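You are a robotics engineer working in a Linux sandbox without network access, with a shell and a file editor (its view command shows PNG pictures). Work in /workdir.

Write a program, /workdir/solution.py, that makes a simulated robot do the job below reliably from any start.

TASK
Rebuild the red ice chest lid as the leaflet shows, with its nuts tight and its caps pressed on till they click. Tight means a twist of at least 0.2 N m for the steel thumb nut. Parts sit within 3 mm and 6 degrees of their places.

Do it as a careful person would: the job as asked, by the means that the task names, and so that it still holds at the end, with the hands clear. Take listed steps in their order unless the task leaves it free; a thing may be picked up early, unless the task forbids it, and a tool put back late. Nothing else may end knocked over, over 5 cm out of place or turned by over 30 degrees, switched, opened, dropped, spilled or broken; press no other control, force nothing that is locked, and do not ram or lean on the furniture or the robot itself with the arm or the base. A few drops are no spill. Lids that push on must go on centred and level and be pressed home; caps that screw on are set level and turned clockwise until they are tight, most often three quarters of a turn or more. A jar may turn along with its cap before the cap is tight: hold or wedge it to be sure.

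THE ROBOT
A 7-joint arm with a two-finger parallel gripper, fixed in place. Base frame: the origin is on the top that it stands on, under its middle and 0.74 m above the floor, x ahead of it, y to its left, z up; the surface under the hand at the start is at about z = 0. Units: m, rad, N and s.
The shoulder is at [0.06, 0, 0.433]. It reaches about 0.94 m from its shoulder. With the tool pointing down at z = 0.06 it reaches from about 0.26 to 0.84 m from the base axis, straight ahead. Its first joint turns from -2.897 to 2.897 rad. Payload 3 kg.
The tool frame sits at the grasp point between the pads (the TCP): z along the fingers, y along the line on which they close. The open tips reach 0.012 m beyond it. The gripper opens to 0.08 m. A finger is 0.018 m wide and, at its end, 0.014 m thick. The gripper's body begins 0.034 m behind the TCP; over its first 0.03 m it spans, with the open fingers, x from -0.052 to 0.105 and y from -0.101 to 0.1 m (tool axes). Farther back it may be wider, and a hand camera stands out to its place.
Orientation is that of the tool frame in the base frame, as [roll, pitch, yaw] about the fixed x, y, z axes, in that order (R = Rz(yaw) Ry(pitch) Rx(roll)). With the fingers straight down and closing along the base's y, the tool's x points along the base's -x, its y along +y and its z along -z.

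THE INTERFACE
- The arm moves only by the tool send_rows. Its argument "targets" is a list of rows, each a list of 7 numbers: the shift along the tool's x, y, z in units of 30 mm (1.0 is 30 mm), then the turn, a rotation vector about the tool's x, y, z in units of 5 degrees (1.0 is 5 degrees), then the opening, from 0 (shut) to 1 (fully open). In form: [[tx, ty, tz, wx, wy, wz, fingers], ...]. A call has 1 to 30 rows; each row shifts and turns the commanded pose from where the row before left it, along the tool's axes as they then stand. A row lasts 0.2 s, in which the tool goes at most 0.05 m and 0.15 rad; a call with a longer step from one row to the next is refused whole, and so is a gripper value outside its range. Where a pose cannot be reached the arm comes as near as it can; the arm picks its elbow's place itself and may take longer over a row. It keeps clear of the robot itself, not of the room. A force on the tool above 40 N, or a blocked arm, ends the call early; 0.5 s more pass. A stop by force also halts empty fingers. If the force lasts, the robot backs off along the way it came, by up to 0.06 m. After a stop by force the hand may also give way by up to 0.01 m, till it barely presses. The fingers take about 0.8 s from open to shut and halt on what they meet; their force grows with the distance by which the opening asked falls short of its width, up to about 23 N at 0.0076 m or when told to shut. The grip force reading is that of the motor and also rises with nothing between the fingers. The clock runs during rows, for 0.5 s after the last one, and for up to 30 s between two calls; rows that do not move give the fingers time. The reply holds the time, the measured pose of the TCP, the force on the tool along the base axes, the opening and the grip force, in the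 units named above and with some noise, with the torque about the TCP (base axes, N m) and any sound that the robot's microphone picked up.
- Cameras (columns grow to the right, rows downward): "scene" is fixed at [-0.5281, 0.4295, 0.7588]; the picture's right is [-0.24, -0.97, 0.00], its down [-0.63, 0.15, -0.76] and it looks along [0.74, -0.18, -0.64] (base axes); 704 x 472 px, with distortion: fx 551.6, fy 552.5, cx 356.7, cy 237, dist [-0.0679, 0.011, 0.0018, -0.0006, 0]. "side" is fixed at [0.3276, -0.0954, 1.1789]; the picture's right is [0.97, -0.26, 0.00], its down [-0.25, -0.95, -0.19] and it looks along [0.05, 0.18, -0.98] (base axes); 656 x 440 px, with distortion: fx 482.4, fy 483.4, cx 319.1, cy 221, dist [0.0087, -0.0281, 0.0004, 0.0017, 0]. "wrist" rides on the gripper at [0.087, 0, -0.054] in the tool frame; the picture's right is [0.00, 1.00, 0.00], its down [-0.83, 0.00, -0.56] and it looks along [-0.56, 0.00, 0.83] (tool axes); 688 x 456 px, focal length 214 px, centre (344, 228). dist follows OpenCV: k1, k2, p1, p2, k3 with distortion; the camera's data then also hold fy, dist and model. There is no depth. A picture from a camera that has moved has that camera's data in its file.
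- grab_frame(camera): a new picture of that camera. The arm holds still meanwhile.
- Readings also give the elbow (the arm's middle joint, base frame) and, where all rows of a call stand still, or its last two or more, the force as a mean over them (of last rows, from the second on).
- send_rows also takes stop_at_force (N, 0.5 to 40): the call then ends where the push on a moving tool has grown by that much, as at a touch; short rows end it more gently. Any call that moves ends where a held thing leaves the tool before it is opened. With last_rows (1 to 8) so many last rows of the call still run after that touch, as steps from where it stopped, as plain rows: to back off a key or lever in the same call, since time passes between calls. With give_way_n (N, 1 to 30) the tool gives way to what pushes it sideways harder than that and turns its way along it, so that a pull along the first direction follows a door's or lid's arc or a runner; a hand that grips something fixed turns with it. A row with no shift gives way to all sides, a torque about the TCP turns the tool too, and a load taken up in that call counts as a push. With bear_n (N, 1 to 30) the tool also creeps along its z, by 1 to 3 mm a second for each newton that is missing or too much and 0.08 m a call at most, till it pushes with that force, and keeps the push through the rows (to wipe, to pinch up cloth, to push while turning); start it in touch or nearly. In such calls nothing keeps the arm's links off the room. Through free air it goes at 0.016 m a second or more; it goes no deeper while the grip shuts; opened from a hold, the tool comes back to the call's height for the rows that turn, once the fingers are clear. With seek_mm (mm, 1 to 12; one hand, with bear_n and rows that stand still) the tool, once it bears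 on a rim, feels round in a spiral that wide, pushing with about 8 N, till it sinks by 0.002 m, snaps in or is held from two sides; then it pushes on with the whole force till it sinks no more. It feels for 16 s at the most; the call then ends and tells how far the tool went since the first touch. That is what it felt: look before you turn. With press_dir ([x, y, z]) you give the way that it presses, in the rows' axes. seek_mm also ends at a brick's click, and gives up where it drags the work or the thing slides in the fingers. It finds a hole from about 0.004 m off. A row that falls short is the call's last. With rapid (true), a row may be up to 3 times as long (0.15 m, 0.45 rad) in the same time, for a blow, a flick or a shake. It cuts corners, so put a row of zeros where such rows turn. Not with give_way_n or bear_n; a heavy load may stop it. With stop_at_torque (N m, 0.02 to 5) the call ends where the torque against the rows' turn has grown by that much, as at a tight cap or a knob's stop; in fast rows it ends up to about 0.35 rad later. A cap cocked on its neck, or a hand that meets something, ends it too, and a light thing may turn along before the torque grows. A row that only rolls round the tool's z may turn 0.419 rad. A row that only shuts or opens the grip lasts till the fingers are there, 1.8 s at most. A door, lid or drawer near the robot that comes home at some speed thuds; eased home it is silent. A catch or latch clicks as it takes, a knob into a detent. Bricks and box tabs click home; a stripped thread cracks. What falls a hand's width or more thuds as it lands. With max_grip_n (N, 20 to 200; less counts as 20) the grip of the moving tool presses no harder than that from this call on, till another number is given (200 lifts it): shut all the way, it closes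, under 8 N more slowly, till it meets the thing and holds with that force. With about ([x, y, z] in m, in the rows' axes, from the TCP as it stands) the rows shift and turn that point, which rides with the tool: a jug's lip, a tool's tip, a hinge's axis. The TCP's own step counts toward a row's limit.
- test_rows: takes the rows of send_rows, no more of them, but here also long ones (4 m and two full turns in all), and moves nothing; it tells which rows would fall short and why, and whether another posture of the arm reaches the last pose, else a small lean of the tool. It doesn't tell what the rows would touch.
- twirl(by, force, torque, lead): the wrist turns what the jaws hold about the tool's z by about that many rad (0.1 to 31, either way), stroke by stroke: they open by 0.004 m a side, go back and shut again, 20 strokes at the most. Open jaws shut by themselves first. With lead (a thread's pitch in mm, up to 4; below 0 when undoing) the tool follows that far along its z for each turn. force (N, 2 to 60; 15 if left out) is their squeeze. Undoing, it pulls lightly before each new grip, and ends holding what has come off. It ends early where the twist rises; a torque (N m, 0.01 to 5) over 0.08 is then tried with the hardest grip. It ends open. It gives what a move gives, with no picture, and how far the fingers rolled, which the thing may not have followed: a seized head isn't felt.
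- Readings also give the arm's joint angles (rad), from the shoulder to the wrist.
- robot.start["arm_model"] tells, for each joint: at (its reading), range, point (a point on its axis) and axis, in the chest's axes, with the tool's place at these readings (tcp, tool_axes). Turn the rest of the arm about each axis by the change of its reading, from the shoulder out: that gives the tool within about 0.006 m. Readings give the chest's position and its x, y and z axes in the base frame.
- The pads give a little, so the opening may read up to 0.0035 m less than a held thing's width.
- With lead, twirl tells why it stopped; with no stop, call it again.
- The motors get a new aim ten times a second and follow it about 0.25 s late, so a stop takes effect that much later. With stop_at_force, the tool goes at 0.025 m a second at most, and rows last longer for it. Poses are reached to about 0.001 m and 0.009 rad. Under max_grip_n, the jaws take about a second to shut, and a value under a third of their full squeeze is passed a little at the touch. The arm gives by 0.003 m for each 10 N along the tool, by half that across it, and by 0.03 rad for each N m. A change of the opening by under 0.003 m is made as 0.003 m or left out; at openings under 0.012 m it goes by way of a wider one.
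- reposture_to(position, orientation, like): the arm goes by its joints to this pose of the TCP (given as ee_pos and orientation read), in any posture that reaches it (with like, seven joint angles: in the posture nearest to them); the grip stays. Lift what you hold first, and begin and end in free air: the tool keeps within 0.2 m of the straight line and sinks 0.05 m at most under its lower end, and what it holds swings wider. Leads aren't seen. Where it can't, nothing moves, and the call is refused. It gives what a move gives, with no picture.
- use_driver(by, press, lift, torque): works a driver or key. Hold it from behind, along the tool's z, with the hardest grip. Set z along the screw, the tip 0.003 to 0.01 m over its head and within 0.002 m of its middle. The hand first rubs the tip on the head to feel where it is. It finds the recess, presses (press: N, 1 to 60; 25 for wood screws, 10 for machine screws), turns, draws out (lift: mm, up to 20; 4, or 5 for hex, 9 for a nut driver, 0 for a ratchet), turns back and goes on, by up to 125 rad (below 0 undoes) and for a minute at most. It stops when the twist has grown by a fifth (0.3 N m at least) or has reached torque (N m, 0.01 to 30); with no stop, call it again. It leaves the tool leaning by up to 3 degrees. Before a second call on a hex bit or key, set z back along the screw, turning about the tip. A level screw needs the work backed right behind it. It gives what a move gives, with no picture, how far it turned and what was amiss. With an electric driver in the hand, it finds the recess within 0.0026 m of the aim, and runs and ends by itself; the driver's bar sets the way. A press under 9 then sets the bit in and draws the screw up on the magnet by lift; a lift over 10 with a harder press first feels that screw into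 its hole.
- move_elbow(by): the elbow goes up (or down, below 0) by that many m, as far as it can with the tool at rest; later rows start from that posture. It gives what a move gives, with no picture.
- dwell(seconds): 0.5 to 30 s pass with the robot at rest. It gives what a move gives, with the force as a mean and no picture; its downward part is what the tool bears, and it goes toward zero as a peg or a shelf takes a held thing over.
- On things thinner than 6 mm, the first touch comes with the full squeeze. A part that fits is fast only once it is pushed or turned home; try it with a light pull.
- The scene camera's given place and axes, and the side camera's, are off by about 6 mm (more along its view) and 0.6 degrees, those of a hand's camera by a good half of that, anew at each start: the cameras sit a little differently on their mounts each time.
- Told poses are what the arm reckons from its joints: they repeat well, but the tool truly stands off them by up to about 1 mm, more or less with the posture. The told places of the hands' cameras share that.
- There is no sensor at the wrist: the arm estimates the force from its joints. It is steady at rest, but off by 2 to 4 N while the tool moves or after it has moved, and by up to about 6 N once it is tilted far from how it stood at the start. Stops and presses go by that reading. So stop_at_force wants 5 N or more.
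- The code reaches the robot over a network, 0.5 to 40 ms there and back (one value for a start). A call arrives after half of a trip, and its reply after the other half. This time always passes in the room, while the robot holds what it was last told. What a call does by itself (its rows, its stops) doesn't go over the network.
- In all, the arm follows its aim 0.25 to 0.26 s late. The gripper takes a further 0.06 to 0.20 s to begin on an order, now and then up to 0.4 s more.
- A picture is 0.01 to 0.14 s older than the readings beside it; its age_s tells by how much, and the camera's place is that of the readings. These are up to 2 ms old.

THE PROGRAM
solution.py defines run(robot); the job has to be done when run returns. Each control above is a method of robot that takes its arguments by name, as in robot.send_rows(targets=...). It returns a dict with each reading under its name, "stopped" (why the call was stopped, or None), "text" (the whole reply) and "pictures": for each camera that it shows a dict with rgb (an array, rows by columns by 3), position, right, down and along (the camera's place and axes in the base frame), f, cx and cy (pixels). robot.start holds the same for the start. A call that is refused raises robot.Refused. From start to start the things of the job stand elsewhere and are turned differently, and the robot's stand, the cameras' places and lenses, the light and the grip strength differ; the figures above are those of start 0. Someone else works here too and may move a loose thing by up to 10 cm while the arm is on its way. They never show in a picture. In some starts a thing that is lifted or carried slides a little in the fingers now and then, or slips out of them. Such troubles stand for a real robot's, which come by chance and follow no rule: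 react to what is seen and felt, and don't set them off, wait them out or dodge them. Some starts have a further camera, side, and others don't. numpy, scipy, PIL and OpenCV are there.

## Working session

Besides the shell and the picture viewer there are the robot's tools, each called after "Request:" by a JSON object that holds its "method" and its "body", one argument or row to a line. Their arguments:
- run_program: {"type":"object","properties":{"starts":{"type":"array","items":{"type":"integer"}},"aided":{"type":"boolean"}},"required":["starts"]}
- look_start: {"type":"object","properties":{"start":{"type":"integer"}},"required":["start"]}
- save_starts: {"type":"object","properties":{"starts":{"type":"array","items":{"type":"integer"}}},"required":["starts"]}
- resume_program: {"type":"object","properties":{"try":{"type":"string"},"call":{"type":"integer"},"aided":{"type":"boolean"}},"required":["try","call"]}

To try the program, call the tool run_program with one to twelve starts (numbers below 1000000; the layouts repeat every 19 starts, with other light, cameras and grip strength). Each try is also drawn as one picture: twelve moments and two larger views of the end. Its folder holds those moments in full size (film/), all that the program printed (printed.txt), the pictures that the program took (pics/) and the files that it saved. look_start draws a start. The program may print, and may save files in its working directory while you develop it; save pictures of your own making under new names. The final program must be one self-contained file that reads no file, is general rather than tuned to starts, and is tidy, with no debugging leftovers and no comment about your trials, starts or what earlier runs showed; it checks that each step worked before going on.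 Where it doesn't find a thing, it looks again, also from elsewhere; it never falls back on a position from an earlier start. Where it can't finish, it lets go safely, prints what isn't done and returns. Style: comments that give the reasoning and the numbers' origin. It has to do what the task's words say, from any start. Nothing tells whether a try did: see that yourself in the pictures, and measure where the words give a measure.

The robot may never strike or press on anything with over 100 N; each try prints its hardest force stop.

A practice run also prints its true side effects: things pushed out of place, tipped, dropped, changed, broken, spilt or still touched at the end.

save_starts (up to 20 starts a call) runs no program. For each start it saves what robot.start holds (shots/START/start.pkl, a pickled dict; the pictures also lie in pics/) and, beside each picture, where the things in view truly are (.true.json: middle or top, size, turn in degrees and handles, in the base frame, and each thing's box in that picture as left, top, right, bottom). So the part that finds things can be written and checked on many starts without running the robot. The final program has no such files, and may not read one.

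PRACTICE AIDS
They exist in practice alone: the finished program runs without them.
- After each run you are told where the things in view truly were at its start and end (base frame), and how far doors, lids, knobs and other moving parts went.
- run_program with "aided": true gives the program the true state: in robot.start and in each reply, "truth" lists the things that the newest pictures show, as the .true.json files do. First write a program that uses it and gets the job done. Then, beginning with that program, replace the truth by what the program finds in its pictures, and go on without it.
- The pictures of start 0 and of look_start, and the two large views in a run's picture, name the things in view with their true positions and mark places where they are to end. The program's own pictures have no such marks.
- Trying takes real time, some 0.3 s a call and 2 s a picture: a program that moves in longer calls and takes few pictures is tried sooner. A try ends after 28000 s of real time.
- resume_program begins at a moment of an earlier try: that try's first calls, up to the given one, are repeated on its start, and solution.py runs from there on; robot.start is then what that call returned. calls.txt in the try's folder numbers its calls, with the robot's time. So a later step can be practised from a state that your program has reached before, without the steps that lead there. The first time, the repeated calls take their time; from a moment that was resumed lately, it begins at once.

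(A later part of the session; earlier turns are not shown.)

```bash
cd /workdir; wc -l runs/017_*/log.txt; grep -E "^#|TRUTH|REFUSED|<<" runs/017_start46/log.txt | cut -c1-330 | head -230
```

```text
    70 runs/017_start29/log.txt
   988 runs/017_start38/log.txt
   728 runs/017_start39/log.txt
   263 runs/017_start40/log.txt
  1040 runs/017_start42/log.txt
   946 runs/017_start46/log.txt
   470 runs/017_start49/log.txt
   393 runs/017_start56/log.txt
  4898 total
# study 1.0 283
# study 1.0 248
# study 0.98 231
# study 1.0 250
# study 1.0 252
# survey 12 [('liner', [0.236, 0.199], 0.7), ('short foam', [0.415, 0.193], 0.89), ('long foam', [0.532, 0.092], 0.86), ('long foam', [0.594, -0.007], 0.86), ('short foam', [0.619, -0.106], 0.81), ('hinge', [0.308, -0.21], 0.73), ('hinge', [0.755, -0.111], 0.67), ('latch', [0.694, -0.135], 0.45), ('nut', [0.819, -0.059], 0.83), 
# ===== long foam 21
# inspect long foam {('long foam', 0): (0.65, 57), ('short foam', 0): (0.67, 51)} [-4.45  2.93  0.  ]
# inspect long foam {('long foam', 0): (0.54, 59), ('short foam', 0): (0.51, 47)} [0.1  0.21 0.  ]
# inspect long foam {('long foam', 0): (0.64, 56), ('short foam', 0): (0.71, 54)} [0.62 4.79 0.  ]
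# inspect short foam {('long foam', 0): (0.53, 47), ('short foam', 0): (0.59, 45)} [ 0.4  -0.51  0.  ]
# inspect short foam {('long foam', 0): (0.44, 39), ('short foam', 0): (0.59, 45)} [ 0.86 -0.71  0.  ]
##  no long foam is known; trying again
# survey 9 [('liner', [0.236, 0.199], 0.68), ('short foam', [0.415, 0.193], 0.89), ('long foam', [0.594, -0.007], 0.88), ('short foam', [0.619, -0.106], 0.85), ('long foam', [0.407, -0.287], 0.79), ('hinge', [0.755, -0.111], 0.81), ('hinge', [0.308, -0.21], 0.77), ('latch', [0.696, -0.134], 0.57), ('nut', [0.817, -0.061], 0.83),
# inspect long foam {('long foam', 0): (0.62, 55), ('short foam', 0): (0.63, 48)} [0.44 5.09 0.  ]
# inspect long foam {('long foam', 0): (0.66, 58), ('short foam', 0): (0.7, 53)} [-3.77  2.28  0.  ]
# inspect short foam {('long foam', 0): (0.52, 46), ('short foam', 0): (0.54, 41)} [-0.29 -0.23  0.  ]
# inspect short foam {('long foam', 0): (0.43, 38), ('short foam', 0): (0.58, 44)} [ 1.13 -0.68  0.  ]
##  no long foam is known; trying again
# survey 9 [('liner', [0.236, 0.199], 0.68), ('short foam', [0.415, 0.193], 0.89), ('long foam', [0.593, -0.005], 0.87), ('short foam', [0.619, -0.106], 0.87), ('long foam', [0.407, -0.287], 0.79), ('hinge', [0.755, -0.111], 0.81), ('hinge', [0.31, -0.209], 0.76), ('latch', [0.696, -0.134], 0.58), ('nut', [0.817, -0.061], 0.82),
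# inspect long foam {('long foam', 0): (0.64, 56), ('short foam', 0): (0.64, 49)} [0.51 5.11 0.  ]
# inspect long foam {('long foam', 0): (0.66, 58), ('short foam', 0): (0.64, 49)} [ 1.08 -0.43  0.  ]
# shell 0.99 188 [-0.01 -0.2  -0.14 -1.84] [0.1  0.07 0.09 0.97]
# down [ 0.03 -0.65  0.3 ] [-0.21 -0.11  0.08]
# pressed [ 0.09 -0.59 -0.8 ]
# shell 0.99 206 [ 0.17 -0.17  0.2   1.47] [0.11 0.07 0.09 0.99]
# verify long foam 0.53 43 [ 1.09 -1.43] -0.14137023929069198
# TRUTH long foam block [ 0.45 -0.63 15.  ] 135.0 0 [0.008, 0.038]
# ===== short foam 52
# inspect short foam {('long foam', 0): (0.52, 46), ('short foam', 0): (0.58, 44)} [ 0.35 -0.48  0.  ]
# shell 0.96 179 [0.   0.4  0.23 0.16] [0.09 0.06 0.08 0.76]
# down [-0.06 -0.36  0.2 ] [-0.09  0.17  0.06]
# pressed [-0.56 -0.66 -0.7 ]
# shell 0.97 189 [-0.03 -0.   -0.11 -0.14] [0.1  0.06 0.09 0.79]
# verify short foam 0.59 45 [ 0.99 -0.9 ] -0.6268659484907515
# TRUTH short foam block [ 0.16 -0.26 15.  ] -45.0 0 [0.008, 0.038]
# ===== short foam 56
# inspect short foam {('long foam', 0): (0.64, 56), ('short foam', 0): (0.68, 52)} [ 0.31 -6.54  0.  ]
159 t262 send_rows [0.0, 0.0, 0.0, 0.0, 0.0, 0.0, 36.0, 1] -> [0.4081, -0.2881, 0.0298] F [1.09, -0.69, -0.08] T [-0.21, 0.1, 0.14] op 0.0301 8.4 <<stopped in row 1: the held thing left the tool; the commanded pose is now the measured one>>
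##  a move with the short foam went wrong: it left the fingers; trying again
# search [ 0.41 -0.29  0.05] 3 [('long foam', [0.409, -0.285], 0.93), ('hinge', [0.31, -0.209], 0.77)]
# inspect short foam {('long foam', 0): (0.42, 37), ('short foam', 0): (0.58, 44)} [ 0.88 -0.59  0.  ]
# shell 0.97 142 [-0.47  0.08  0.26 -0.34] [0.1  0.06 0.1  0.76]
# down [-0.08 -0.64  0.4 ] [ 0.03 -0.11  0.03]
# pressed [ 0.05 -0.81 -0.8 ]
# shell 0.98 159 [ 0.55 -0.07  0.31  0.33] [0.11 0.06 0.1  0.8 ]
# verify short foam 0.51 39 [ 1.31 -2.06] -0.10649460203991068
# TRUTH short foam block [-0.22 -0.91 15.  ] 135.0 0 [0.008, 0.038]
# ===== long foam 65
# inspect long foam {('long foam', 0): (0.67, 59), ('short foam', 0): (0.64, 49)} [ 0.51 -1.19  0.  ]
# shell 0.97 92 [-0.65  0.04  0.41  0.24] [0.14 0.08 0.13 1.09]
# down [ 0.28 -0.4   0.2 ] [ 0.09 -0.11 -0.17]
207 t326 send_rows [0.0, 0.0, 10.0, 0.0, 0.0, 0.0, 20.0, 6] 6 -> [0.4656, -0.0979, 0.0499] F [0.2, -1.9, 0.3] T [0.2, -0.16, 0.09] op 0.02 0.1 <<stopped in row 6: the force on the tool changed by as much as was asked; the commanded pose now lies on the row's line, as far along as the tool got>>
# pressed [-0.57 -0.25  0.6 ]
# shell 0.96 100 [0.21 0.43 0.22 0.21] [0.15 0.09 0.13 1.14]
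# verify long foam 0.53 44 [ 1.52 -2.01] 0.6266789371676973
# TRUTH long foam block [ 0.62 -1.37 15.  ] -45.0 0 [0.008, 0.038]
# ===== hinge 67
# inspect hinge {('hinge', 0): (0.77, 159), ('hinge', 3.141592653589793): (0.45, 91), ('latch', 0): (0.38, 73), ('latch', 3.141592653589793): (0.52, 102)} [ 0.03 -0.97  0.  ]
# shell 0.98 97 [ 0.76 -0.77  0.16  0.4 ] [0.26 0.16 0.15 1.61]
221 t345 send_rows [-0.0, 0.0, 22.5, 0.0, 0.0, 0.0, 0.0, 8] 6 -> [0.3987, 0.0787, 0.0392] F [1.1, -0.6, 0.7] T [-0.3, 0.14, 0.05] op 0.0492 21.0 <<stopped in row 8: the force on the tool changed by as much as was asked; the commanded pose now lies on the row's line, as far along as the tool got>>
# down [-0.32 -0.48  0.1 ] [-0.03  0.06 -0.1 ]
# shell 0.97 96 [-0.36  0.35 -0.07 -2.38] [0.23 0.19 0.17 2.01]
# verify hinge 0.76 157 [0.67 0.41] 0.16855301378338436
# TRUTH hinge leaf [0.26 8.77 6.  ] -45.0 0 [0.026, 0.038]
# ===== hinge 69
# inspect hinge {('hinge', 0): (0.79, 163), ('hinge', 3.141592653589793): (0.4, 81), ('latch', 0): (0.3, 58), ('latch', 3.141592653589793): (0.48, 94)} [-0.28 -0.15  0.  ]
# shell 0.97 87 [-0.18  0.35  0.32  2.49] [0.32 0.19 0.18 2.29]
238 t364 send_rows [-0.0, -0.0, 22.5, 0.0, 0.0, 0.0, 0.0, 8] 6 -> [0.5191, -0.0407, 0.0398] F [1.3, -0.6, 0.6] T [0.02, 0.11, 0.33] op 0.0492 22.0 <<stopped in row 8: the force on the tool changed by as much as was asked; the commanded pose now lies on the row's line, as far along as the tool got>>
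# down [ 0.04 -0.28  0.7 ] [0.09 0.17 0.08]
# shell 0.98 85 [ 0.25 -0.41  0.06 -1.13] [0.26 0.21 0.18 2.67]
# verify hinge 0.66 137 [ 1.25 -0.04] -0.21609277824066933
# TRUTH hinge leaf [0.02 7.72 6.  ] -45.0 0 [0.026, 0.038]
# ===== latch 71
# inspect latch {('hinge', 0): (0.27, 54), ('hinge', 3.141592653589793): (0.43, 89), ('latch', 0): (0.71, 139), ('latch', 3.141592653589793): (0.41, 78)} [ 0.83 -0.68  0.  ]
# shell 0.94 104 [ 0.82 -0.2   0.   -1.67] [0.18 0.14 0.13 1.47]
256 t388 send_rows [-0.1, 0.0, 22.5, 0.0, 0.0, 0.0, 0.0, 8] 6 -> [0.3485, -0.0916, 0.0398] F [0.6, 0.0, -1.5] T [-0.09, 0.01, 0.1] op 0.0513 21.5 <<stopped in row 8: the force on the tool changed by as much as was asked; the commanded pose now lies on the row's line, as far along as the tool got>>
# down [-0.34  0.03  0.5 ] [-0.21 -0.06 -0.29]
# shell 1.0 103 [ 0.11 -0.3  -0.09 -0.51] [0.18 0.17 0.15 1.6 ]
# verify latch 0.76 148 [ 0.91 -0.3 ] 0.12906933910836882
# TRUTH latch catch [  0.34 -11.12   8.  ] -45.0 0 [0.026, 0.041]
# ===== nut 73
# inspect nut {('nut', 0): (0.52, 48), ('cap', 0): (0.27, 14)} [-0.69 -1.4   0.  ]
# shell 1.0 49 [-0.75  0.73  0.12 -0.55] [0.4  0.38 0.47 2.65]
272 t405 send_rows [-0.0, -0.0, 14.5, 0.0, 0.0, 0.0, 0.0, 5] 6 -> [0.3982, 0.0791, 0.0606] F [0.9, 0.5, -0.6] T [-0.14, 0.05, 0.11] op 0.0237 21.8 <<stopped in row 4: the force on the tool changed by as much as was asked; the commanded pose now lies on the row's line, as far along as the tool got>>
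# down [-0.88  0.09  5.9 ] [ 0.21 -0.06 -0.03]
# room -145.0 145.0
305 t452 send_rows [0.0, 0.0, 0.0, 0.0, 0.0, 290.0, 0.0, 13] 0.3 -> [0.3988, 0.0791, 0.0573] F [4.0, -1.4, -0.6] T [-0.08, 0.28, -0.07] op 0.0242 22.1 <<stopped in row 5: the torque grew by the amount asked; the commanded pose is now the measured one>>
317 t476 send_rows [0.0, 0.0, 0.0, 0.0, 0.0, 290.0, 0.0, 13] 0.3 -> [0.3993, 0.079, 0.0552] F [0.8, -0.6, 1.4] T [-0.08, 0.35, 0.17] op 0.0237 22.1 <<stopped in row 5: the torque grew by the amount asked; the commanded pose is now the measured one>>
320 t484 twirl 0.4 25 0.21 1.0 -> [0.399, 0.079, 0.0548] F [2.32, -1.97, -1.7] T [-0.11, 0.31, -0.11] op 0.0377 0.2 <<fingers rolled: 0.401 | strokes: 1>>
# turns 5.340310492468557
324 t493 send_rows [0.0, 0.0, 0.0, 0.0, 0.0, 290.0, 0.0, 13] 0.3 -> [0.3992, 0.0787, 0.056] F [1.2, -2.3, -0.8] T [-0.06, 0.2, 0.27] op 0.0239 22.1 <<stopped in row 13: the torque grew by the amount asked; the commanded pose is now the measured one>>
328 t502 send_rows [0.0, 0.0, 0.0, 0.0, 0.0, 290.0, 0.0, 13] 0.3 -> [0.3995, 0.0796, 0.0556] F [1.9, -0.9, 0.6] T [0.07, 0.2, 0.09] op 0.0239 21.9 <<stopped in row 13: the torque grew by the amount asked; the commanded pose is now the measured one>>
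331 t518 twirl 0.4 25 0.21 1.0 -> [0.3996, 0.0798, 0.0556] F [0.2, -1.89, 0.25] T [0.22, -0.01, 0.18] op 0.0377 0.0 <<fingers rolled: 0.157 | strokes: 2 | stopped: the twist at the wrist rose to the torque asked for>>
# turns 6.86562246253893
# shell 1.0 46 [ -0.6   -0.53  -0.   -15.86] [0.32 0.41 0.48 2.75]
# verify nut 0.7 64 [0.07 0.23] 1.9129920954189632e-15
# TRUTH steel thumb nut [ 0.   -0.11  9.  ] 15.0 0 [0.034, 0.052]
# ===== nut 75
# inspect nut {('nut', 0): (0.64, 60), ('cap', 0): (0.27, 14)} [ 0.09 -1.02  0.  ]
# shell 1.0 49 [ 0.18  0.42  0.05 -1.57] [0.4  0.37 0.47 2.65]
347 t536 send_rows [-0.0, 0.0, 14.5, 0.0, 0.0, 0.0, 0.0, 5] 6 -> [0.5185, -0.0428, 0.0615] F [1.2, -0.1, 1.5] T [-0.05, 0.06, 0.27] op 0.0242 22.0 <<stopped in row 4: the force on the tool changed by as much as was asked; the commanded pose now lies on the row's line, as far along as the tool got>>
# down [-0.35  0.57  6.4 ] [-0.02  0.34  0.16]
# room -170.0 120.00000000000001
380 t580 send_rows [0.0, 0.0, 0.0, 0.0, 0.0, 290.0, 0.0, 13] 0.3 -> [0.5182, -0.0432, 0.0573] F [1.6, 0.0, -1.4] T [-0.12, 0.04, -0.08] op 0.0242 22.3 <<stopped in row 3: the torque grew by the amount asked; the commanded pose is now the measured one>>
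396 t612 send_rows [0.0, 0.0, 0.0, 0.0, 0.0, 290.0, 0.0, 13] 0.3 -> [0.5179, -0.044, 0.0559] F [1.5, -3.4, 1.5] T [0.11, 0.24, 0.13] op 0.0237 22.0 <<stopped in row 12: the torque grew by the amount asked; the commanded pose is now the measured one>>
399 t621 twirl 0.4 25 0.21 1.0 -> [0.5173, -0.0433, 0.0557] F [0.55, 0.53, -0.58] T [-0.34, 0.07, 0.15] op 0.037 0.1 <<fingers rolled: 0.401 | strokes: 1>>
# turns 6.4437441619662295
403 t627 send_rows [0.0, 0.0, 0.0, 0.0, 0.0, 290.0, 0.0, 13] 0.3 -> [0.5176, -0.0442, 0.056] F [1.5, -0.7, 0.8] T [-0.04, 0.44, 0.15] op 0.0239 22.2 <<stopped in row 6: the torque grew by the amount asked; the commanded pose is now the measured one>>
406 t641 twirl 0.4 25 0.21 1.0 -> [0.5177, -0.0429, 0.056] F [3.1, -2.18, -1.1] T [0.02, 0.17, -0.16] op 0.0377 0.1 <<fingers rolled: 0.017 | strokes: 2 | stopped: the twist at the wrist rose to the torque asked for>>
# turns 6.699174902954806
# shell 1.0 44 [ 0.34 -0.19  0.01 -1.64] [0.31 0.41 0.48 3.09]
# verify nut 0.67 63 [0.08 0.15] 4.040938314991739e-15
# TRUTH steel thumb nut [-0.32 -0.23  9.  ] -159.0 0 [0.034, 0.052]
# ===== nut 76
# inspect nut {('nut', 0): (0.61, 56), ('cap', 0): (0.37, 19)} [-0.24 -0.18  0.  ]
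# shell 1.0 80 [ 0.07 -0.35 -0.01 -0.42] [0.13 0.15 0.19 1.47]
424 t662 send_rows [0.0, 0.0, 14.5, 0.0, 0.0, 0.0, 0.0, 5] 6 -> [0.3483, -0.0892, 0.0619] F [3.0, -1.9, -2.6] T [0.1, 0.17, 0.01] op 0.0242 22.2 <<stopped in row 4: the force on the tool changed by as much as was asked; the commanded pose now lies on the row's line, as far along as the tool got>>
# down [-0.08  0.12  6.3 ] [-0.21 -0.06 -0.15]
# room -190.0 100.00000000000001
453 t698 send_rows [0.0, 0.0, 0.0, 0.0, 0.0, 290.0, 0.0, 13] 0.3 -> [0.348, -0.089, 0.0587] F [2.9, -0.4, 0.7] T [-0.01, 0.24, 0.15] op 0.0242 22.0 <<stopped in row 11: the torque grew by the amount asked; the commanded pose is now the measured one>>
469 t733 send_rows [0.0, 0.0, 0.0, 0.0, 0.0, 290.0, 0.0, 13] 0.3 -> [0.3479, -0.0889, 0.0563] F [0.3, -1.6, 1.4] T [0.18, 0.3, 0.27] op 0.0242 22.6 <<stopped in row 4: the torque grew by the amount asked; the commanded pose is now the measured one>>
472 t741 twirl 0.4 25 0.21 1.0 -> [0.3478, -0.089, 0.0562] F [1.84, -1.1, 1.44] T [-0.09, 0.14, -0.09] op 0.0382 0.0 <<fingers rolled: 0.401 | strokes: 1>>
# turns 5.650257406664998
491 t793 twirl 0.4 25 0.21 1.0 -> [0.3472, -0.089, 0.0562] F [1.59, -1.38, -0.13] T [0.18, 0.24, 0.06] op 0.0377 0.0 <<fingers rolled: 0.401 | strokes: 2>>
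# turns 8.87247962888722
495 t798 send_rows [0.0, 0.0, 0.0, 0.0, 0.0, 290.0, 0.0, 13] 0.3 -> [0.3476, -0.0886, 0.0561] F [0.6, -3.1, 1.1] T [0.01, 0.01, 0.2] op 0.0237 21.8 <<stopped in row 4: the torque grew by the amount asked; the commanded pose is now the measured one>>
498 t807 twirl 0.4 25 0.21 1.0 -> [0.3476, -0.0889, 0.056] F [2.81, -1.09, -1.64] T [-0.1, 0.18, -0.06] op 0.0377 0.0 <<fingers rolled: 0.401 | strokes: 1>>
# turns 9.013549050123205
##  a nut did not show its twist
# shell 0.99 84 [-0.09 -0.25  0.05  2.71] [0.17 0.16 0.21 1.35]
# verify nut 0.6 56 [0.57 0.08] 1.8936393727763083e-15
# TRUTH steel thumb nut [-0.34  0.36  9.  ] -40.0 0 [0.034, 0.052]
# ===== liner 78
# inspect liner {('liner', 0): (0.88, 130)} [-2.01 -2.55  0.  ]
# shell 0.0 0 [0. 0. 0. 0.] [ 1.5   1.5   0.5  12.22]
515 t832 send_rows [-0.1, 0.0, 22.5, 0.0, 0.0, 0.0, 0.0, 8] 6 -> [0.4032, -0.0352, 0.0669] F [0.2, 1.3, -2.0] T [-0.03, 0.19, -0.12] op 0.0177 21.9 <<stopped in row 5: the force on the tool changed by as much as was asked; the commanded pose now lies on the row's line, as far along as the tool got>>
# down [-0.27  0.91 12.3 ] [ 0.02 -0.17 -0.18]
516 t843 send_rows [0.0, 0.0, 0.0, 0.0, 0.0, 0.0, 0.0, 5] 10 3 [-0.0, 0.0, 1.0] -> [0.4003, -0.0336, 0.0543] F [1.21, -1.13, 4.51] T [-0.15, 0.06, -0.06] op 0.0177 22.2 <<the tool went since the first touch: [-0.0027, 0.0017, -0.0002] | stopped in row 5: it sank and bears again, or is held from two sides; the commanded pose is n
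# felt [-3.17  2.51 -0.3 ]
# shell 1.0 50 [-0.01  0.55  0.19 19.88] [1.5  0.14 0.2  2.04]
# verify liner 0.64 79 [-3.11 -0.76] 0.017499552397429813
# TRUTH lid liner [-2.63 -1.51 16.  ] -45.0 0 [0.026, 0.058]
# ===== cap 82
# inspect cap {('nut', 0): (0.41, 39), ('cap', 0): (0.92, 47)} [ 1.42 -1.27  0.  ]
530 reposture_to {'position': [0.2901639418432814, 0.03292503666360924, 0.22429973022581867], 'like': [-1.5418121784943537, -0.3692049850630503, 1.4438524852719508, 2.7916049421515816, -2.3552784594216853, -0.53596, -1.8637158088933776], 'orientation': [3.1415926535461383, -0.0040003442802794, 1.0464005068891806]} REFUSED it fou
##  reposture_to was refused: it found no way there; nothing moved; trying again
532 t866 send_rows [-0.2, 0.0, 51.0, 0.0, 0.0, 0.0, 0.0, 3] 6 -> [0.6196, -0.0748, 0.0209] F [1.7, -1.5, 0.7] T [-0.12, 0.02, 0.06] op 0.0168 22.1 <<stopped in row 3: the force on the tool changed by as much as was asked; the commanded pose now lies on the row's line, as far along as the tool got>>
# inspect cap {('nut', 0): (0.29, 27), ('cap', 0): (0.82, 42)} [1.06 0.6  0.  ]
543 reposture_to {'position': [0.29001803681190713, 0.03276239241078921, 0.15390006210727886], 'like': [0.735433887543677, 0.2799211326817434, -0.8724900404382511, 2.826683717909678, -2.110185746002913, -0.2509918457959403, -1.9189248757007238], 'orientation': [3.1415926535875895, -0.002000815325196914, 0.784601119082778]} REFUS
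##  reposture_to was refused: it found no way there; nothing moved; trying again
# inspect cap {('nut', 0): (0.36, 34), ('cap', 0): (0.78, 40)} [1.15 0.57 0.  ]
558 reposture_to {'position': [0.290222094130717, 0.032966124418366605, 0.2235001786127631], 'like': [1.5453977131838137, 0.1312379537669772, -1.5121751928820115, 2.7180603234442633, -2.82234, -0.4337735395928696, -1.0419342449614546], 'orientation': [-3.141592652742503, -0.002003187147273433, 0.7846011190836613]} REFUSED it fou
##  reposture_to was refused: it found no way there; nothing moved; trying again
# inspect cap {('nut', 0): (0.41, 39), ('cap', 0): (0.88, 45)} [ 1.63 -0.14  0.  ]
571 reposture_to {'position': [0.3694787656774443, 0.04439234914561313, 0.15379980517646907], 'like': [0.8516002595738449, 0.5152177850732275, -0.9145531194929745, 2.5517757966098773, -2.10692926976858, -0.4729868085272481, -1.7608586074052166], 'orientation': [3.1415926535864545, -0.0019999975720383922, 0.784601119083763]} REFU
##  reposture_to was refused: it found no way there; nothing moved; trying again
574 t920 send_rows [-0.1, -0.0, 51.0, 0.0, 0.0, 0.0, 0.0, 3] 6 -> [0.6195, -0.0751, 0.0204] F [2.4, -0.4, -0.4] T [0.05, 0.34, 0.15] op 0.0168 22.2 <<stopped in row 3: the force on the tool changed by as much as was asked; the commanded pose now lies on the row's line, as far along as the tool got>>
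# inspect cap {('nut', 0): (0.34, 32), ('cap', 0): (0.82, 42)} [ 1.24 -0.11  0.  ]
585 reposture_to {'position': [0.3693450110364245, 0.04421286780053102, 0.22359967375580964], 'like': [0.9106811670389079, 0.28105271243851904, -0.8930163068682667, 2.4678553568263237, -2.702046428881196, -0.53596, -1.1310352626054487], 'orientation': [3.141592519286804, -0.0020001260038000623, 0.7846011238470647]} REFUSED it fo
##  reposture_to was refused: it found no way there; nothing moved; trying again
# inspect cap {('nut', 0): (0.37, 35), ('cap', 0): (0.84, 43)} [1.32 0.02 0.  ]
# shell 1.0 50 [-1.22  0.16 -0.09 -0.78] [0.15 0.49 0.33 2.44]
# down [0.09 0.89 0.7 ] [ 0.02 -0.11  0.33]
608 t962 send_rows [-0.0, 0.0, 18.0, 0.0, 0.0, 0.0, 0.0, 9] 25 -> [0.2903, 0.0341, 0.0592] F [1.3, -3.9, 5.1] T [0.07, 0.09, 0.0] op 0.0 17.2 <<heard: snap | stopped in row 9: the force on the tool changed by as much as was asked; the commanded pose now lies on the row's line, as far along as the tool got>>
# pressed [0.74 0.04 0.2 ]
# shell 1.0 60 [-0.32 -0.04 -0.19 -0.19] [0.15 0.46 0.37 2.14]
# verify cap 0.84 43 [-0.07  0.02] -4.636222709231672e-15
# TRUTH press cap [-0.73 -0.98  9.  ] -105.0 0 [0.03, 0.047]
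# ===== cap 104
# inspect cap {('nut', 0): (0.43, 40), ('cap', 0): (0.9, 46)} [ 1.09 -0.96  0.  ]
# shell 1.0 37 [ 0.25 -0.37  0.22  1.06] [0.35 0.21 0.19 3.07]
# down [ 0.06 -0.4   0.5 ] [-0.09  0.06  0.18]
628 t989 send_rows [-0.1, 0.0, 18.0, 0.0, 0.0, 0.0, 0.0, 9] 25 -> [0.3355, 0.0785, 0.0604] F [1.4, -1.4, -0.5] T [0.12, 0.02, 0.15] op 0.0 17.3 <<heard: snap | stopped in row 7: the force on the tool changed by as much as was asked; the commanded pose now lies on the row's line, as far along as the tool got>>
# pressed [ 1.01 -0.06  1.4 ]
# shell 1.0 38 [ 0.27 -0.5  -0.02 -0.29] [0.36 0.21 0.2  3.11]
# verify cap 0.85 44 [-0.42  0.29] -1.237527362085939e-14
# TRUTH press cap [-0.64  0.35 10.  ] -136.0 0 [0.031, 0.048]
# ===== cap 107
# inspect cap {('nut', 0): (0.4, 38), ('cap', 0): (0.98, 51)} [0.18 0.15 0.  ]
# shell 1.0 66 [0.18 0.96 0.42 0.35] [0.19 0.14 0.35 1.44]
# down [-0.98 -0.03  0.4 ] [-0.02 -0.11  0.27]
648 t1012 send_rows [-0.0, -0.0, 18.0, 0.0, 0.0, 0.0, 0.0, 10] 25 -> [0.4727, -0.149, 0.059] F [1.9, -0.8, 0.4] T [0.04, 0.19, -0.09] op 0.0 17.1 <<heard: snap | stopped in row 10: the force on the tool changed by as much as was asked; the commanded pose now lies on the row's line, as far along as the tool got>>
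# pressed [ 0.74  0.1  -0.  ]
# shell 1.0 69 [0.17 0.36 0.29 2.56] [0.2  0.15 0.32 1.51]
# verify cap 0.75 39 [-0.03 -0.45] 1.1670483910144392e-15
# TRUTH press cap [-1.64 -0.73  9.  ] -61.0 0 [0.03, 0.047]
# ===== cap 109
# inspect cap {('nut', 0): (0.39, 37), ('cap', 0): (0.9, 47)} [-0.76 -1.38  0.  ]
# shell 0.96 54 [-0.54  0.14 -0.17 -4.08] [0.14 0.17 0.25 2.56]
# down [-0.13  0.16  0.6 ] [-0.09 -0.    0.2 ]
668 t1036 send_rows [0.0, 0.0, 18.0, 0.0, 0.0, 0.0, 0.0, 10] 25 -> [0.5177, -0.1032, 0.0604] F [1.4, -0.5, 2.8] T [-0.15, 0.06, 0.11] op 0.0 17.3 <<heard: snap | stopped in row 10: the force on the tool changed by as much as was asked; the commanded pose now lies on the row's line, as far along as the tool got>>
# pressed [0.42 0.08 1.4 ]
# shell 0.97 58 [-0.25 -0.09 -0.19  0.25] [0.15 0.18 0.25 2.56]
# verify cap 0.87 45 [0.21 0.75] 1.0844397982384882e-15
# TRUTH press cap [-0.13  0.05 10.  ] 36.0 0 [0.031, 0.048]
##  ALL DONE
```

```bash
cd /workdir; ls -la --time-style=full-iso runs/017_start46 runs/016_start29 | head -40; for d in runs/017_*; do echo $d $(stat -c %y $d/log.txt) $(tail -1 $d/calls.txt | cut -c1-80); done; stat -c %y solution.py; head -5 runs/017_start46/calls.txt; cat runs/017_start46/printed.txt | tail -30
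```

```text
runs/016_start29:
total 1612
drwxr-xr-x  4 agent agent    4096 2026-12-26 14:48:03.584101056 +0000 .
drwxr-xr-x 33 agent agent    4096 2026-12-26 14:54:38.036083342 +0000 ..
-rw-r--r--  1 agent agent     704 1970-01-01 00:00:00.000000000 +0000 calls.txt
drwxr-xr-x  2 agent agent    4096 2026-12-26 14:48:03.576101057 +0000 film
-rw-r--r--  1 agent agent 1536075 1970-01-01 00:00:00.000000000 +0000 film.png
-rw-r--r--  1 agent agent    3849 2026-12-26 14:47:55.432101423 +0000 log.txt
drwxr-xr-x  2 agent agent    4096 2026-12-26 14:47:53.342117408 +0000 pics
-rw-r--r--  1 agent agent    1040 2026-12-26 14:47:55.432101423 +0000 printed.txt
-rw-r--r--  1 agent agent   79970 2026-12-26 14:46:29.622011140 +0000 solution.py

runs/017_start46:
total 2028
drwxr-xr-x  4 agent agent    4096 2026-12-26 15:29:58.839988099 +0000 .
drwxr-xr-x 33 agent agent    4096 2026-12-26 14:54:38.036083342 +0000 ..
-rw-r--r--  1 agent agent   14956 1970-01-01 00:00:00.000000000 +0000 calls.txt
drwxr-xr-x  2 agent agent    4096 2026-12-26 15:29:58.627988109 +0000 film
-rw-r--r--  1 agent agent 1528458 1970-01-01 00:00:00.000000000 +0000 film.png
-rw-r--r--  1 agent agent  107751 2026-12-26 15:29:07.319990413 +0000 log.txt
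drwxr-xr-x  2 agent agent   12288 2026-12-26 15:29:07.260971103 +0000 pics
-rw-r--r--  1 agent agent     568 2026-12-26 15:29:07.319990413 +0000 printed.txt
-rw-r--r--  1 agent agent   90669 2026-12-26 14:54:38.049093819 +0000 solution.py
-rw-r--r--  1 agent agent  290528 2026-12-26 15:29:07.326565151 +0000 state.pkl
runs/017_start29 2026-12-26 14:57:33.240075474 +0000 51 104.9 s grab_frame
runs/017_start38 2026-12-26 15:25:32.768000048 +0000 706 1085.1 s grab_frame
runs/017_start39 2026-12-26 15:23:51.852542615 +0000 501 828.3 s send_rows
runs/017_start40 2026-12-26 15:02:57.220060924 +0000 169 256.1 s grab_frame
runs/017_start42 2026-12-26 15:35:45.699972522 +0000 794 1387.8 s grab_frame
runs/017_start46 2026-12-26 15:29:07.319990413 +0000 665 1037.2 s grab_frame
runs/017_start49 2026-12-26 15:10:49.740039704 +0000 369 648.2 s grab_frame
runs/017_start56 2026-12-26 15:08:03.496047170 +0000 310 535.6 s grab_frame
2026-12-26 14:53:15.956087028 +0000
1 5.3 s reposture_to
2 5.3 s grab_frame
3 9.6 s reposture_to
4 9.6 s grab_frame
5 14.8 s reposture_to
no long foam is known; trying again
no long foam is known; trying again
a move with the short foam went wrong: it left the fingers; trying again
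a nut did not show its twist
reposture_to was refused: it found no way there; nothing moved; trying again
reposture_to was refused: it found no way there; nothing moved; trying again
reposture_to was refused: it found no way there; nothing moved; trying again
reposture_to was refused: it found no way there; nothing moved; trying again
reposture_to was refused: it found no way there; nothing moved; trying again
ALL DONE
```

```bash
cd /workdir; cat runs/017_start29/log.txt | cut -c1-300 | tail -60
```

```text
8 t18 reposture_to [0.26, -0.307, 0.12] -> [0.2596, -0.3066, 0.1196] F [1.9, 1.5, 0.1] T [-0.21, 0.14, 0.02] op 0.08 0.1 q [-1.02, 0.32, 0.01, 2.77, -0.05, 0.05, -2.52] 
9 grab_frame pic 3
# study 1.0 237
10 t22 reposture_to [0.293, -0.329, 0.093] -> [0.293, -0.3291, 0.0931] F [-0.1, 2.5, -0.7] T [-0.06, 0.01, 0.3] op 0.08 0.2 q [-0.75, 0.5, -0.15, 2.43, -0.11, 0.55, -0.27] 
11 grab_frame pic 4
# study 1.0 244
12 t26 reposture_to [0.259, -0.58, 0.133] -> [0.2583, -0.5798, 0.1332] F [1.1, 2.5, -1.3] T [-0.2, 0.06, 0.21] op 0.08 0.0 q [-1.0, 0.82, -0.2, 1.64, -0.14, 1.03, -0.56] 
13 t28 reposture_to [0.116, -0.723, 0.214] -> [0.1156, -0.723, 0.214] F [1.0, 2.0, -1.8] T [0.01, 0.01, 0.16] op 0.08 0.0 q [-1.26, 1.12, -0.25, 0.87, -0.18, 1.5, -0.85] 
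14 grab_frame pic 5
15 t32 reposture_to [0.452, -0.699, 0.214] -> [0.452, -0.6994, 0.2146] F [0.4, 0.2, -1.5] T [-0.02, 0.04, 0.14] op 0.08 0.1 q [-1.1, 0.88, 0.04, 1.49, -0.08, 0.24, -3.1] 
16 grab_frame pic 6
17 t36 reposture_to [0.077, -0.401, 0.214] -> [0.0772, -0.4009, 0.2137] F [0.8, -0.4, -0.7] T [0.07, 0.03, 0.12] op 0.08 0.1 q [-1.23, 0.23, -0.22, 2.38, -0.18, 1.03, -0.28] 
18 grab_frame pic 7
19 t39 reposture_to [0.356, -0.123, 0.214] -> [0.3559, -0.1221, 0.2144] F [0.9, 1.1, -1.3] T [-0.08, -0.07, 0.22] op 0.08 0.1 q [-0.51, 0.06, 0.1, 2.62, 0.06, 0.99, 0.06] 
20 grab_frame pic 8
21 t41 reposture_to [0.397, -0.405, 0.211] -> [0.397, -0.4052, 0.2117] F [1.6, 2.0, 0.1] T [-0.26, -0.08, 0.27] op 0.08 0.0 q [-0.74, 0.46, -0.1, 2.0, -0.11, 1.07, -0.49] 
22 t43 reposture_to [0.25, -0.67, 0.214] -> [0.2494, -0.6698, 0.2142] F [0.6, 1.9, -0.8] T [-0.15, 0.02, 0.19] op 0.08 0.1 q [-0.97, 0.86, -0.29, 1.38, -0.29, 1.15, -1.03] 
23 grab_frame pic 9
24 t47 reposture_to [0.457, -0.372, 0.247] -> [0.4562, -0.3733, 0.2475] F [1.3, 2.4, -1.8] T [-0.28, 0.08, 0.05] op 0.08 0.0 q [-0.52, 0.44, -0.17, 1.93, -0.18, 1.15, -0.56] 
25 t49 reposture_to [0.411, -0.057, 0.264] -> [0.4102, -0.0582, 0.2644] F [0.4, 0.8, -1.3] T [0.02, -0.08, -0.04] op 0.08 0.0 q [-0.19, 0.01, 0.06, 2.5, -0.08, 1.15, -0.08] 
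26 t51 reposture_to [0.49, -0.07, 0.214] -> [0.4903, -0.0703, 0.2141] F [-0.6, 0.4, 0.1] T [-0.05, -0.03, 0.21] op 0.08 0.2 q [-0.09, 0.32, -0.05, 2.22, -0.06, 1.12, -0.1] 
27 grab_frame pic 10
28 t52 reposture_to [0.411, -0.057, 0.264] -> [0.4109, -0.0573, 0.2639] F [1.0, 1.3, -0.7] T [-0.08, 0.06, 0.21] op 0.08 0.0 q [-0.08, 0.01, -0.05, 2.49, -0.07, 1.15, -0.09] 
29 t56 reposture_to [0.499, -0.56, 0.239] -> [0.499, -0.5604, 0.2386] F [1.5, 2.0, -1.0] T [-0.04, 0.27, 0.05] op 0.08 0.2 q [-0.9, 0.72, -0.01, 1.51, 0.01, 0.91, -1.96] 
30 grab_frame pic 11
# survey 12 [('liner', [0.327, -0.054], 0.71), ('short foam', [0.399, -0.21], 0.88), ('long foam', [0.427, -0.314], 0.87), ('long foam', [0.553, -0.596], 0.86), ('short foam', [0.191, -0.554], 0.84), ('latch', [0.439, -0.452], 0.71), ('hinge', [0.443, -0.658], 0.7), ('hinge', [0.391, -0.56], 0.5), (
# ===== long foam 20
31 t68 send_rows [0.0, 0.0, 0.0, 0.0, 0.0, 0.0, 55.0, 1] -> [0.499, -0.5601, 0.2388] F [0.78, 1.6, -0.81] T [0.07, 0.21, 0.04] op 0.0549 0.0 
32 t70 reposture_to [0.422, -0.334, 0.104] -> [0.4217, -0.3336, 0.1037] F [1.5, 1.3, -1.9] T [0.03, 0.02, 0.04] op 0.0549 0.1 q [-0.77, 0.53, 0.02, 2.37, -0.04, 0.24, -2.02] 
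33 grab_frame pic 12
# inspect long foam {('long foam', 0): (0.69, 61), ('short foam', 0): (0.7, 53)} [ 0.37 -0.77  0.  ]
34 t72 send_rows [0.0, 0.0, 0.0, 0.0, 0.0, 0.0, 67.7, 1] -> [0.4216, -0.3336, 0.1034] F [2.14, 0.47, -2.64] T [0.09, 0.13, 0.02] op 0.0679 0.1 
35 t78 reposture_to [0.454, -0.556, 0.145] -> [0.4539, -0.5567, 0.1454] F [1.6, 3.6, -2.2] T [-0.31, -0.03, 0.12] op 0.0679 0.0 q [-1.31, 0.92, 0.29, 1.49, 0.44, 0.96, 1.77] 
36 t80 reposture_to [0.5, -0.621, 0.095] -> [0.5011, -0.6211, 0.0948] F [2.5, 1.4, 0.5] T [-0.11, 0.26, 0.39] op 0.0679 0.1 q [-1.19, 1.38, 0.25, 0.76, 0.37, 1.2, 1.88] 
37 grab_frame pic 13
# inspect long foam {('long foam', 0): (0.56, 56), ('short foam', 0): (0.45, 37)} [-1.22 -1.88  0.  ]
38 t81 send_rows [-0.6, 2.4, 48.6, 0.5, -0.5, -1.0, 67.7, 2] -> [0.5213, -0.6053, 0.0537] F [2.6, 1.2, -1.7] T [0.02, 0.29, 0.14] op 0.0679 0.0 
39 t83 send_rows [0.0, -0.0, 25.0, 0.0, 0.0, 0.0, 67.7, 2] 6 -> [0.5304, -0.5946, 0.0342] F [2.4, 0.5, 0.0] T [0.04, 0.2, 0.26] op 0.0679 0.0 
40 t84 send_rows [0.0, 0.0, 0.0, 0.0, 0.0, 0.0, 36.0, 1] -> [0.5301, -0.5946, 0.0344] F [2.26, 0.49, 0.87] T [0.0, 0.2, 0.28] op 0.036 0.2 
41 t85 send_rows [0.0, 0.0, 0.0, 0.0, 0.0, 0.0, 67.7, 1] -> [0.5305, -0.5945, 0.0337] F [3.08, 0.7, -0.21] T [-0.07, 0.17, 0.27] op 0.0682 0.2 
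##  the fingers closed to 36 mm on the long foam; trying again
42 t87 send_rows [-0.0, -0.0, -50.0, 0.0, 0.0, 0.0, 67.7, 2] -> [0.511, -0.6146, 0.0747] F [2.8, 0.3, -1.0] T [-0.14, 0.28, 0.23] op 0.0682 0.0 
43 t88 send_rows [0.0, 0.0, 0.0, 0.0, 0.0, 0.0, 80.0, 1] -> [0.5102, -0.6154, 0.0746] F [2.52, 0.54, -1.6] T [-0.1, 0.27, 0.18] op 0.08 0.0 
44 t94 reposture_to [0.541, -0.616, 0.257] -> [0.541, -0.6163, 0.2573] F [1.3, 1.6, -3.3] T [-0.08, -0.05, 0.07] op 0.08 0.1 q [-0.91, 0.98, 0.0, 1.0, 0.0, 1.16, -1.96] 
45 t95 reposture_to [0.541, -0.616, 0.137] -> [0.541, -0.6163, 0.1381] F [1.1, 2.4, -0.8] T [-0.35, 0.1, 0.2] op 0.08 0.0 q [-0.91, 1.18, 0.0, 0.94, -0.0, 1.01, -1.95] 
46 grab_frame pic 14
47 t100 reposture_to [0.428, -0.67, 0.092] -> [0.4283, -0.6701, 0.0924] F [3.5, 2.7, -2.1] T [-0.12, 0.34, 0.28] op 0.08 0.1 q [-1.36, 1.41, 0.34, 0.75, 0.36, 1.19, 1.18] 
48 grab_frame pic 15
49 t104 reposture_to [0.494, -0.565, 0.172] -> [0.4937, -0.565, 0.1715] F [1.9, 1.2, -1.9] T [-0.13, 0.15, 0.07] op 0.08 0.1 q [-1.07, 0.76, 0.16, 1.78, 0.13, 0.3, -0.57] 
50 t105 reposture_to [0.494, -0.565, 0.122] -> [0.4939, -0.5649, 0.1222] F [2.0, 2.3, -1.8] T [-0.12, 0.25, 0.06] op 0.08 0.1 q [-1.07, 0.87, 0.16, 1.73, 0.13, 0.23, -0.58] 
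51 grab_frame pic 16
# search [ 0.55 -0.6   0.  ] 3 [('long foam', [0.552, -0.584], 0.82), ('hinge', [0.444, -0.66], 0.65)]
##  no long foam can be reached; trying again
##  no long foam can be reached; trying again
##  no long foam can be reached; trying again
##  no long foam can be reached; trying again
##  no long foam can be reached; trying again
##  no long foam can be reached; trying again
##  no long foam can be reached; trying again
##  GAVE UP no long foam can be reached
```

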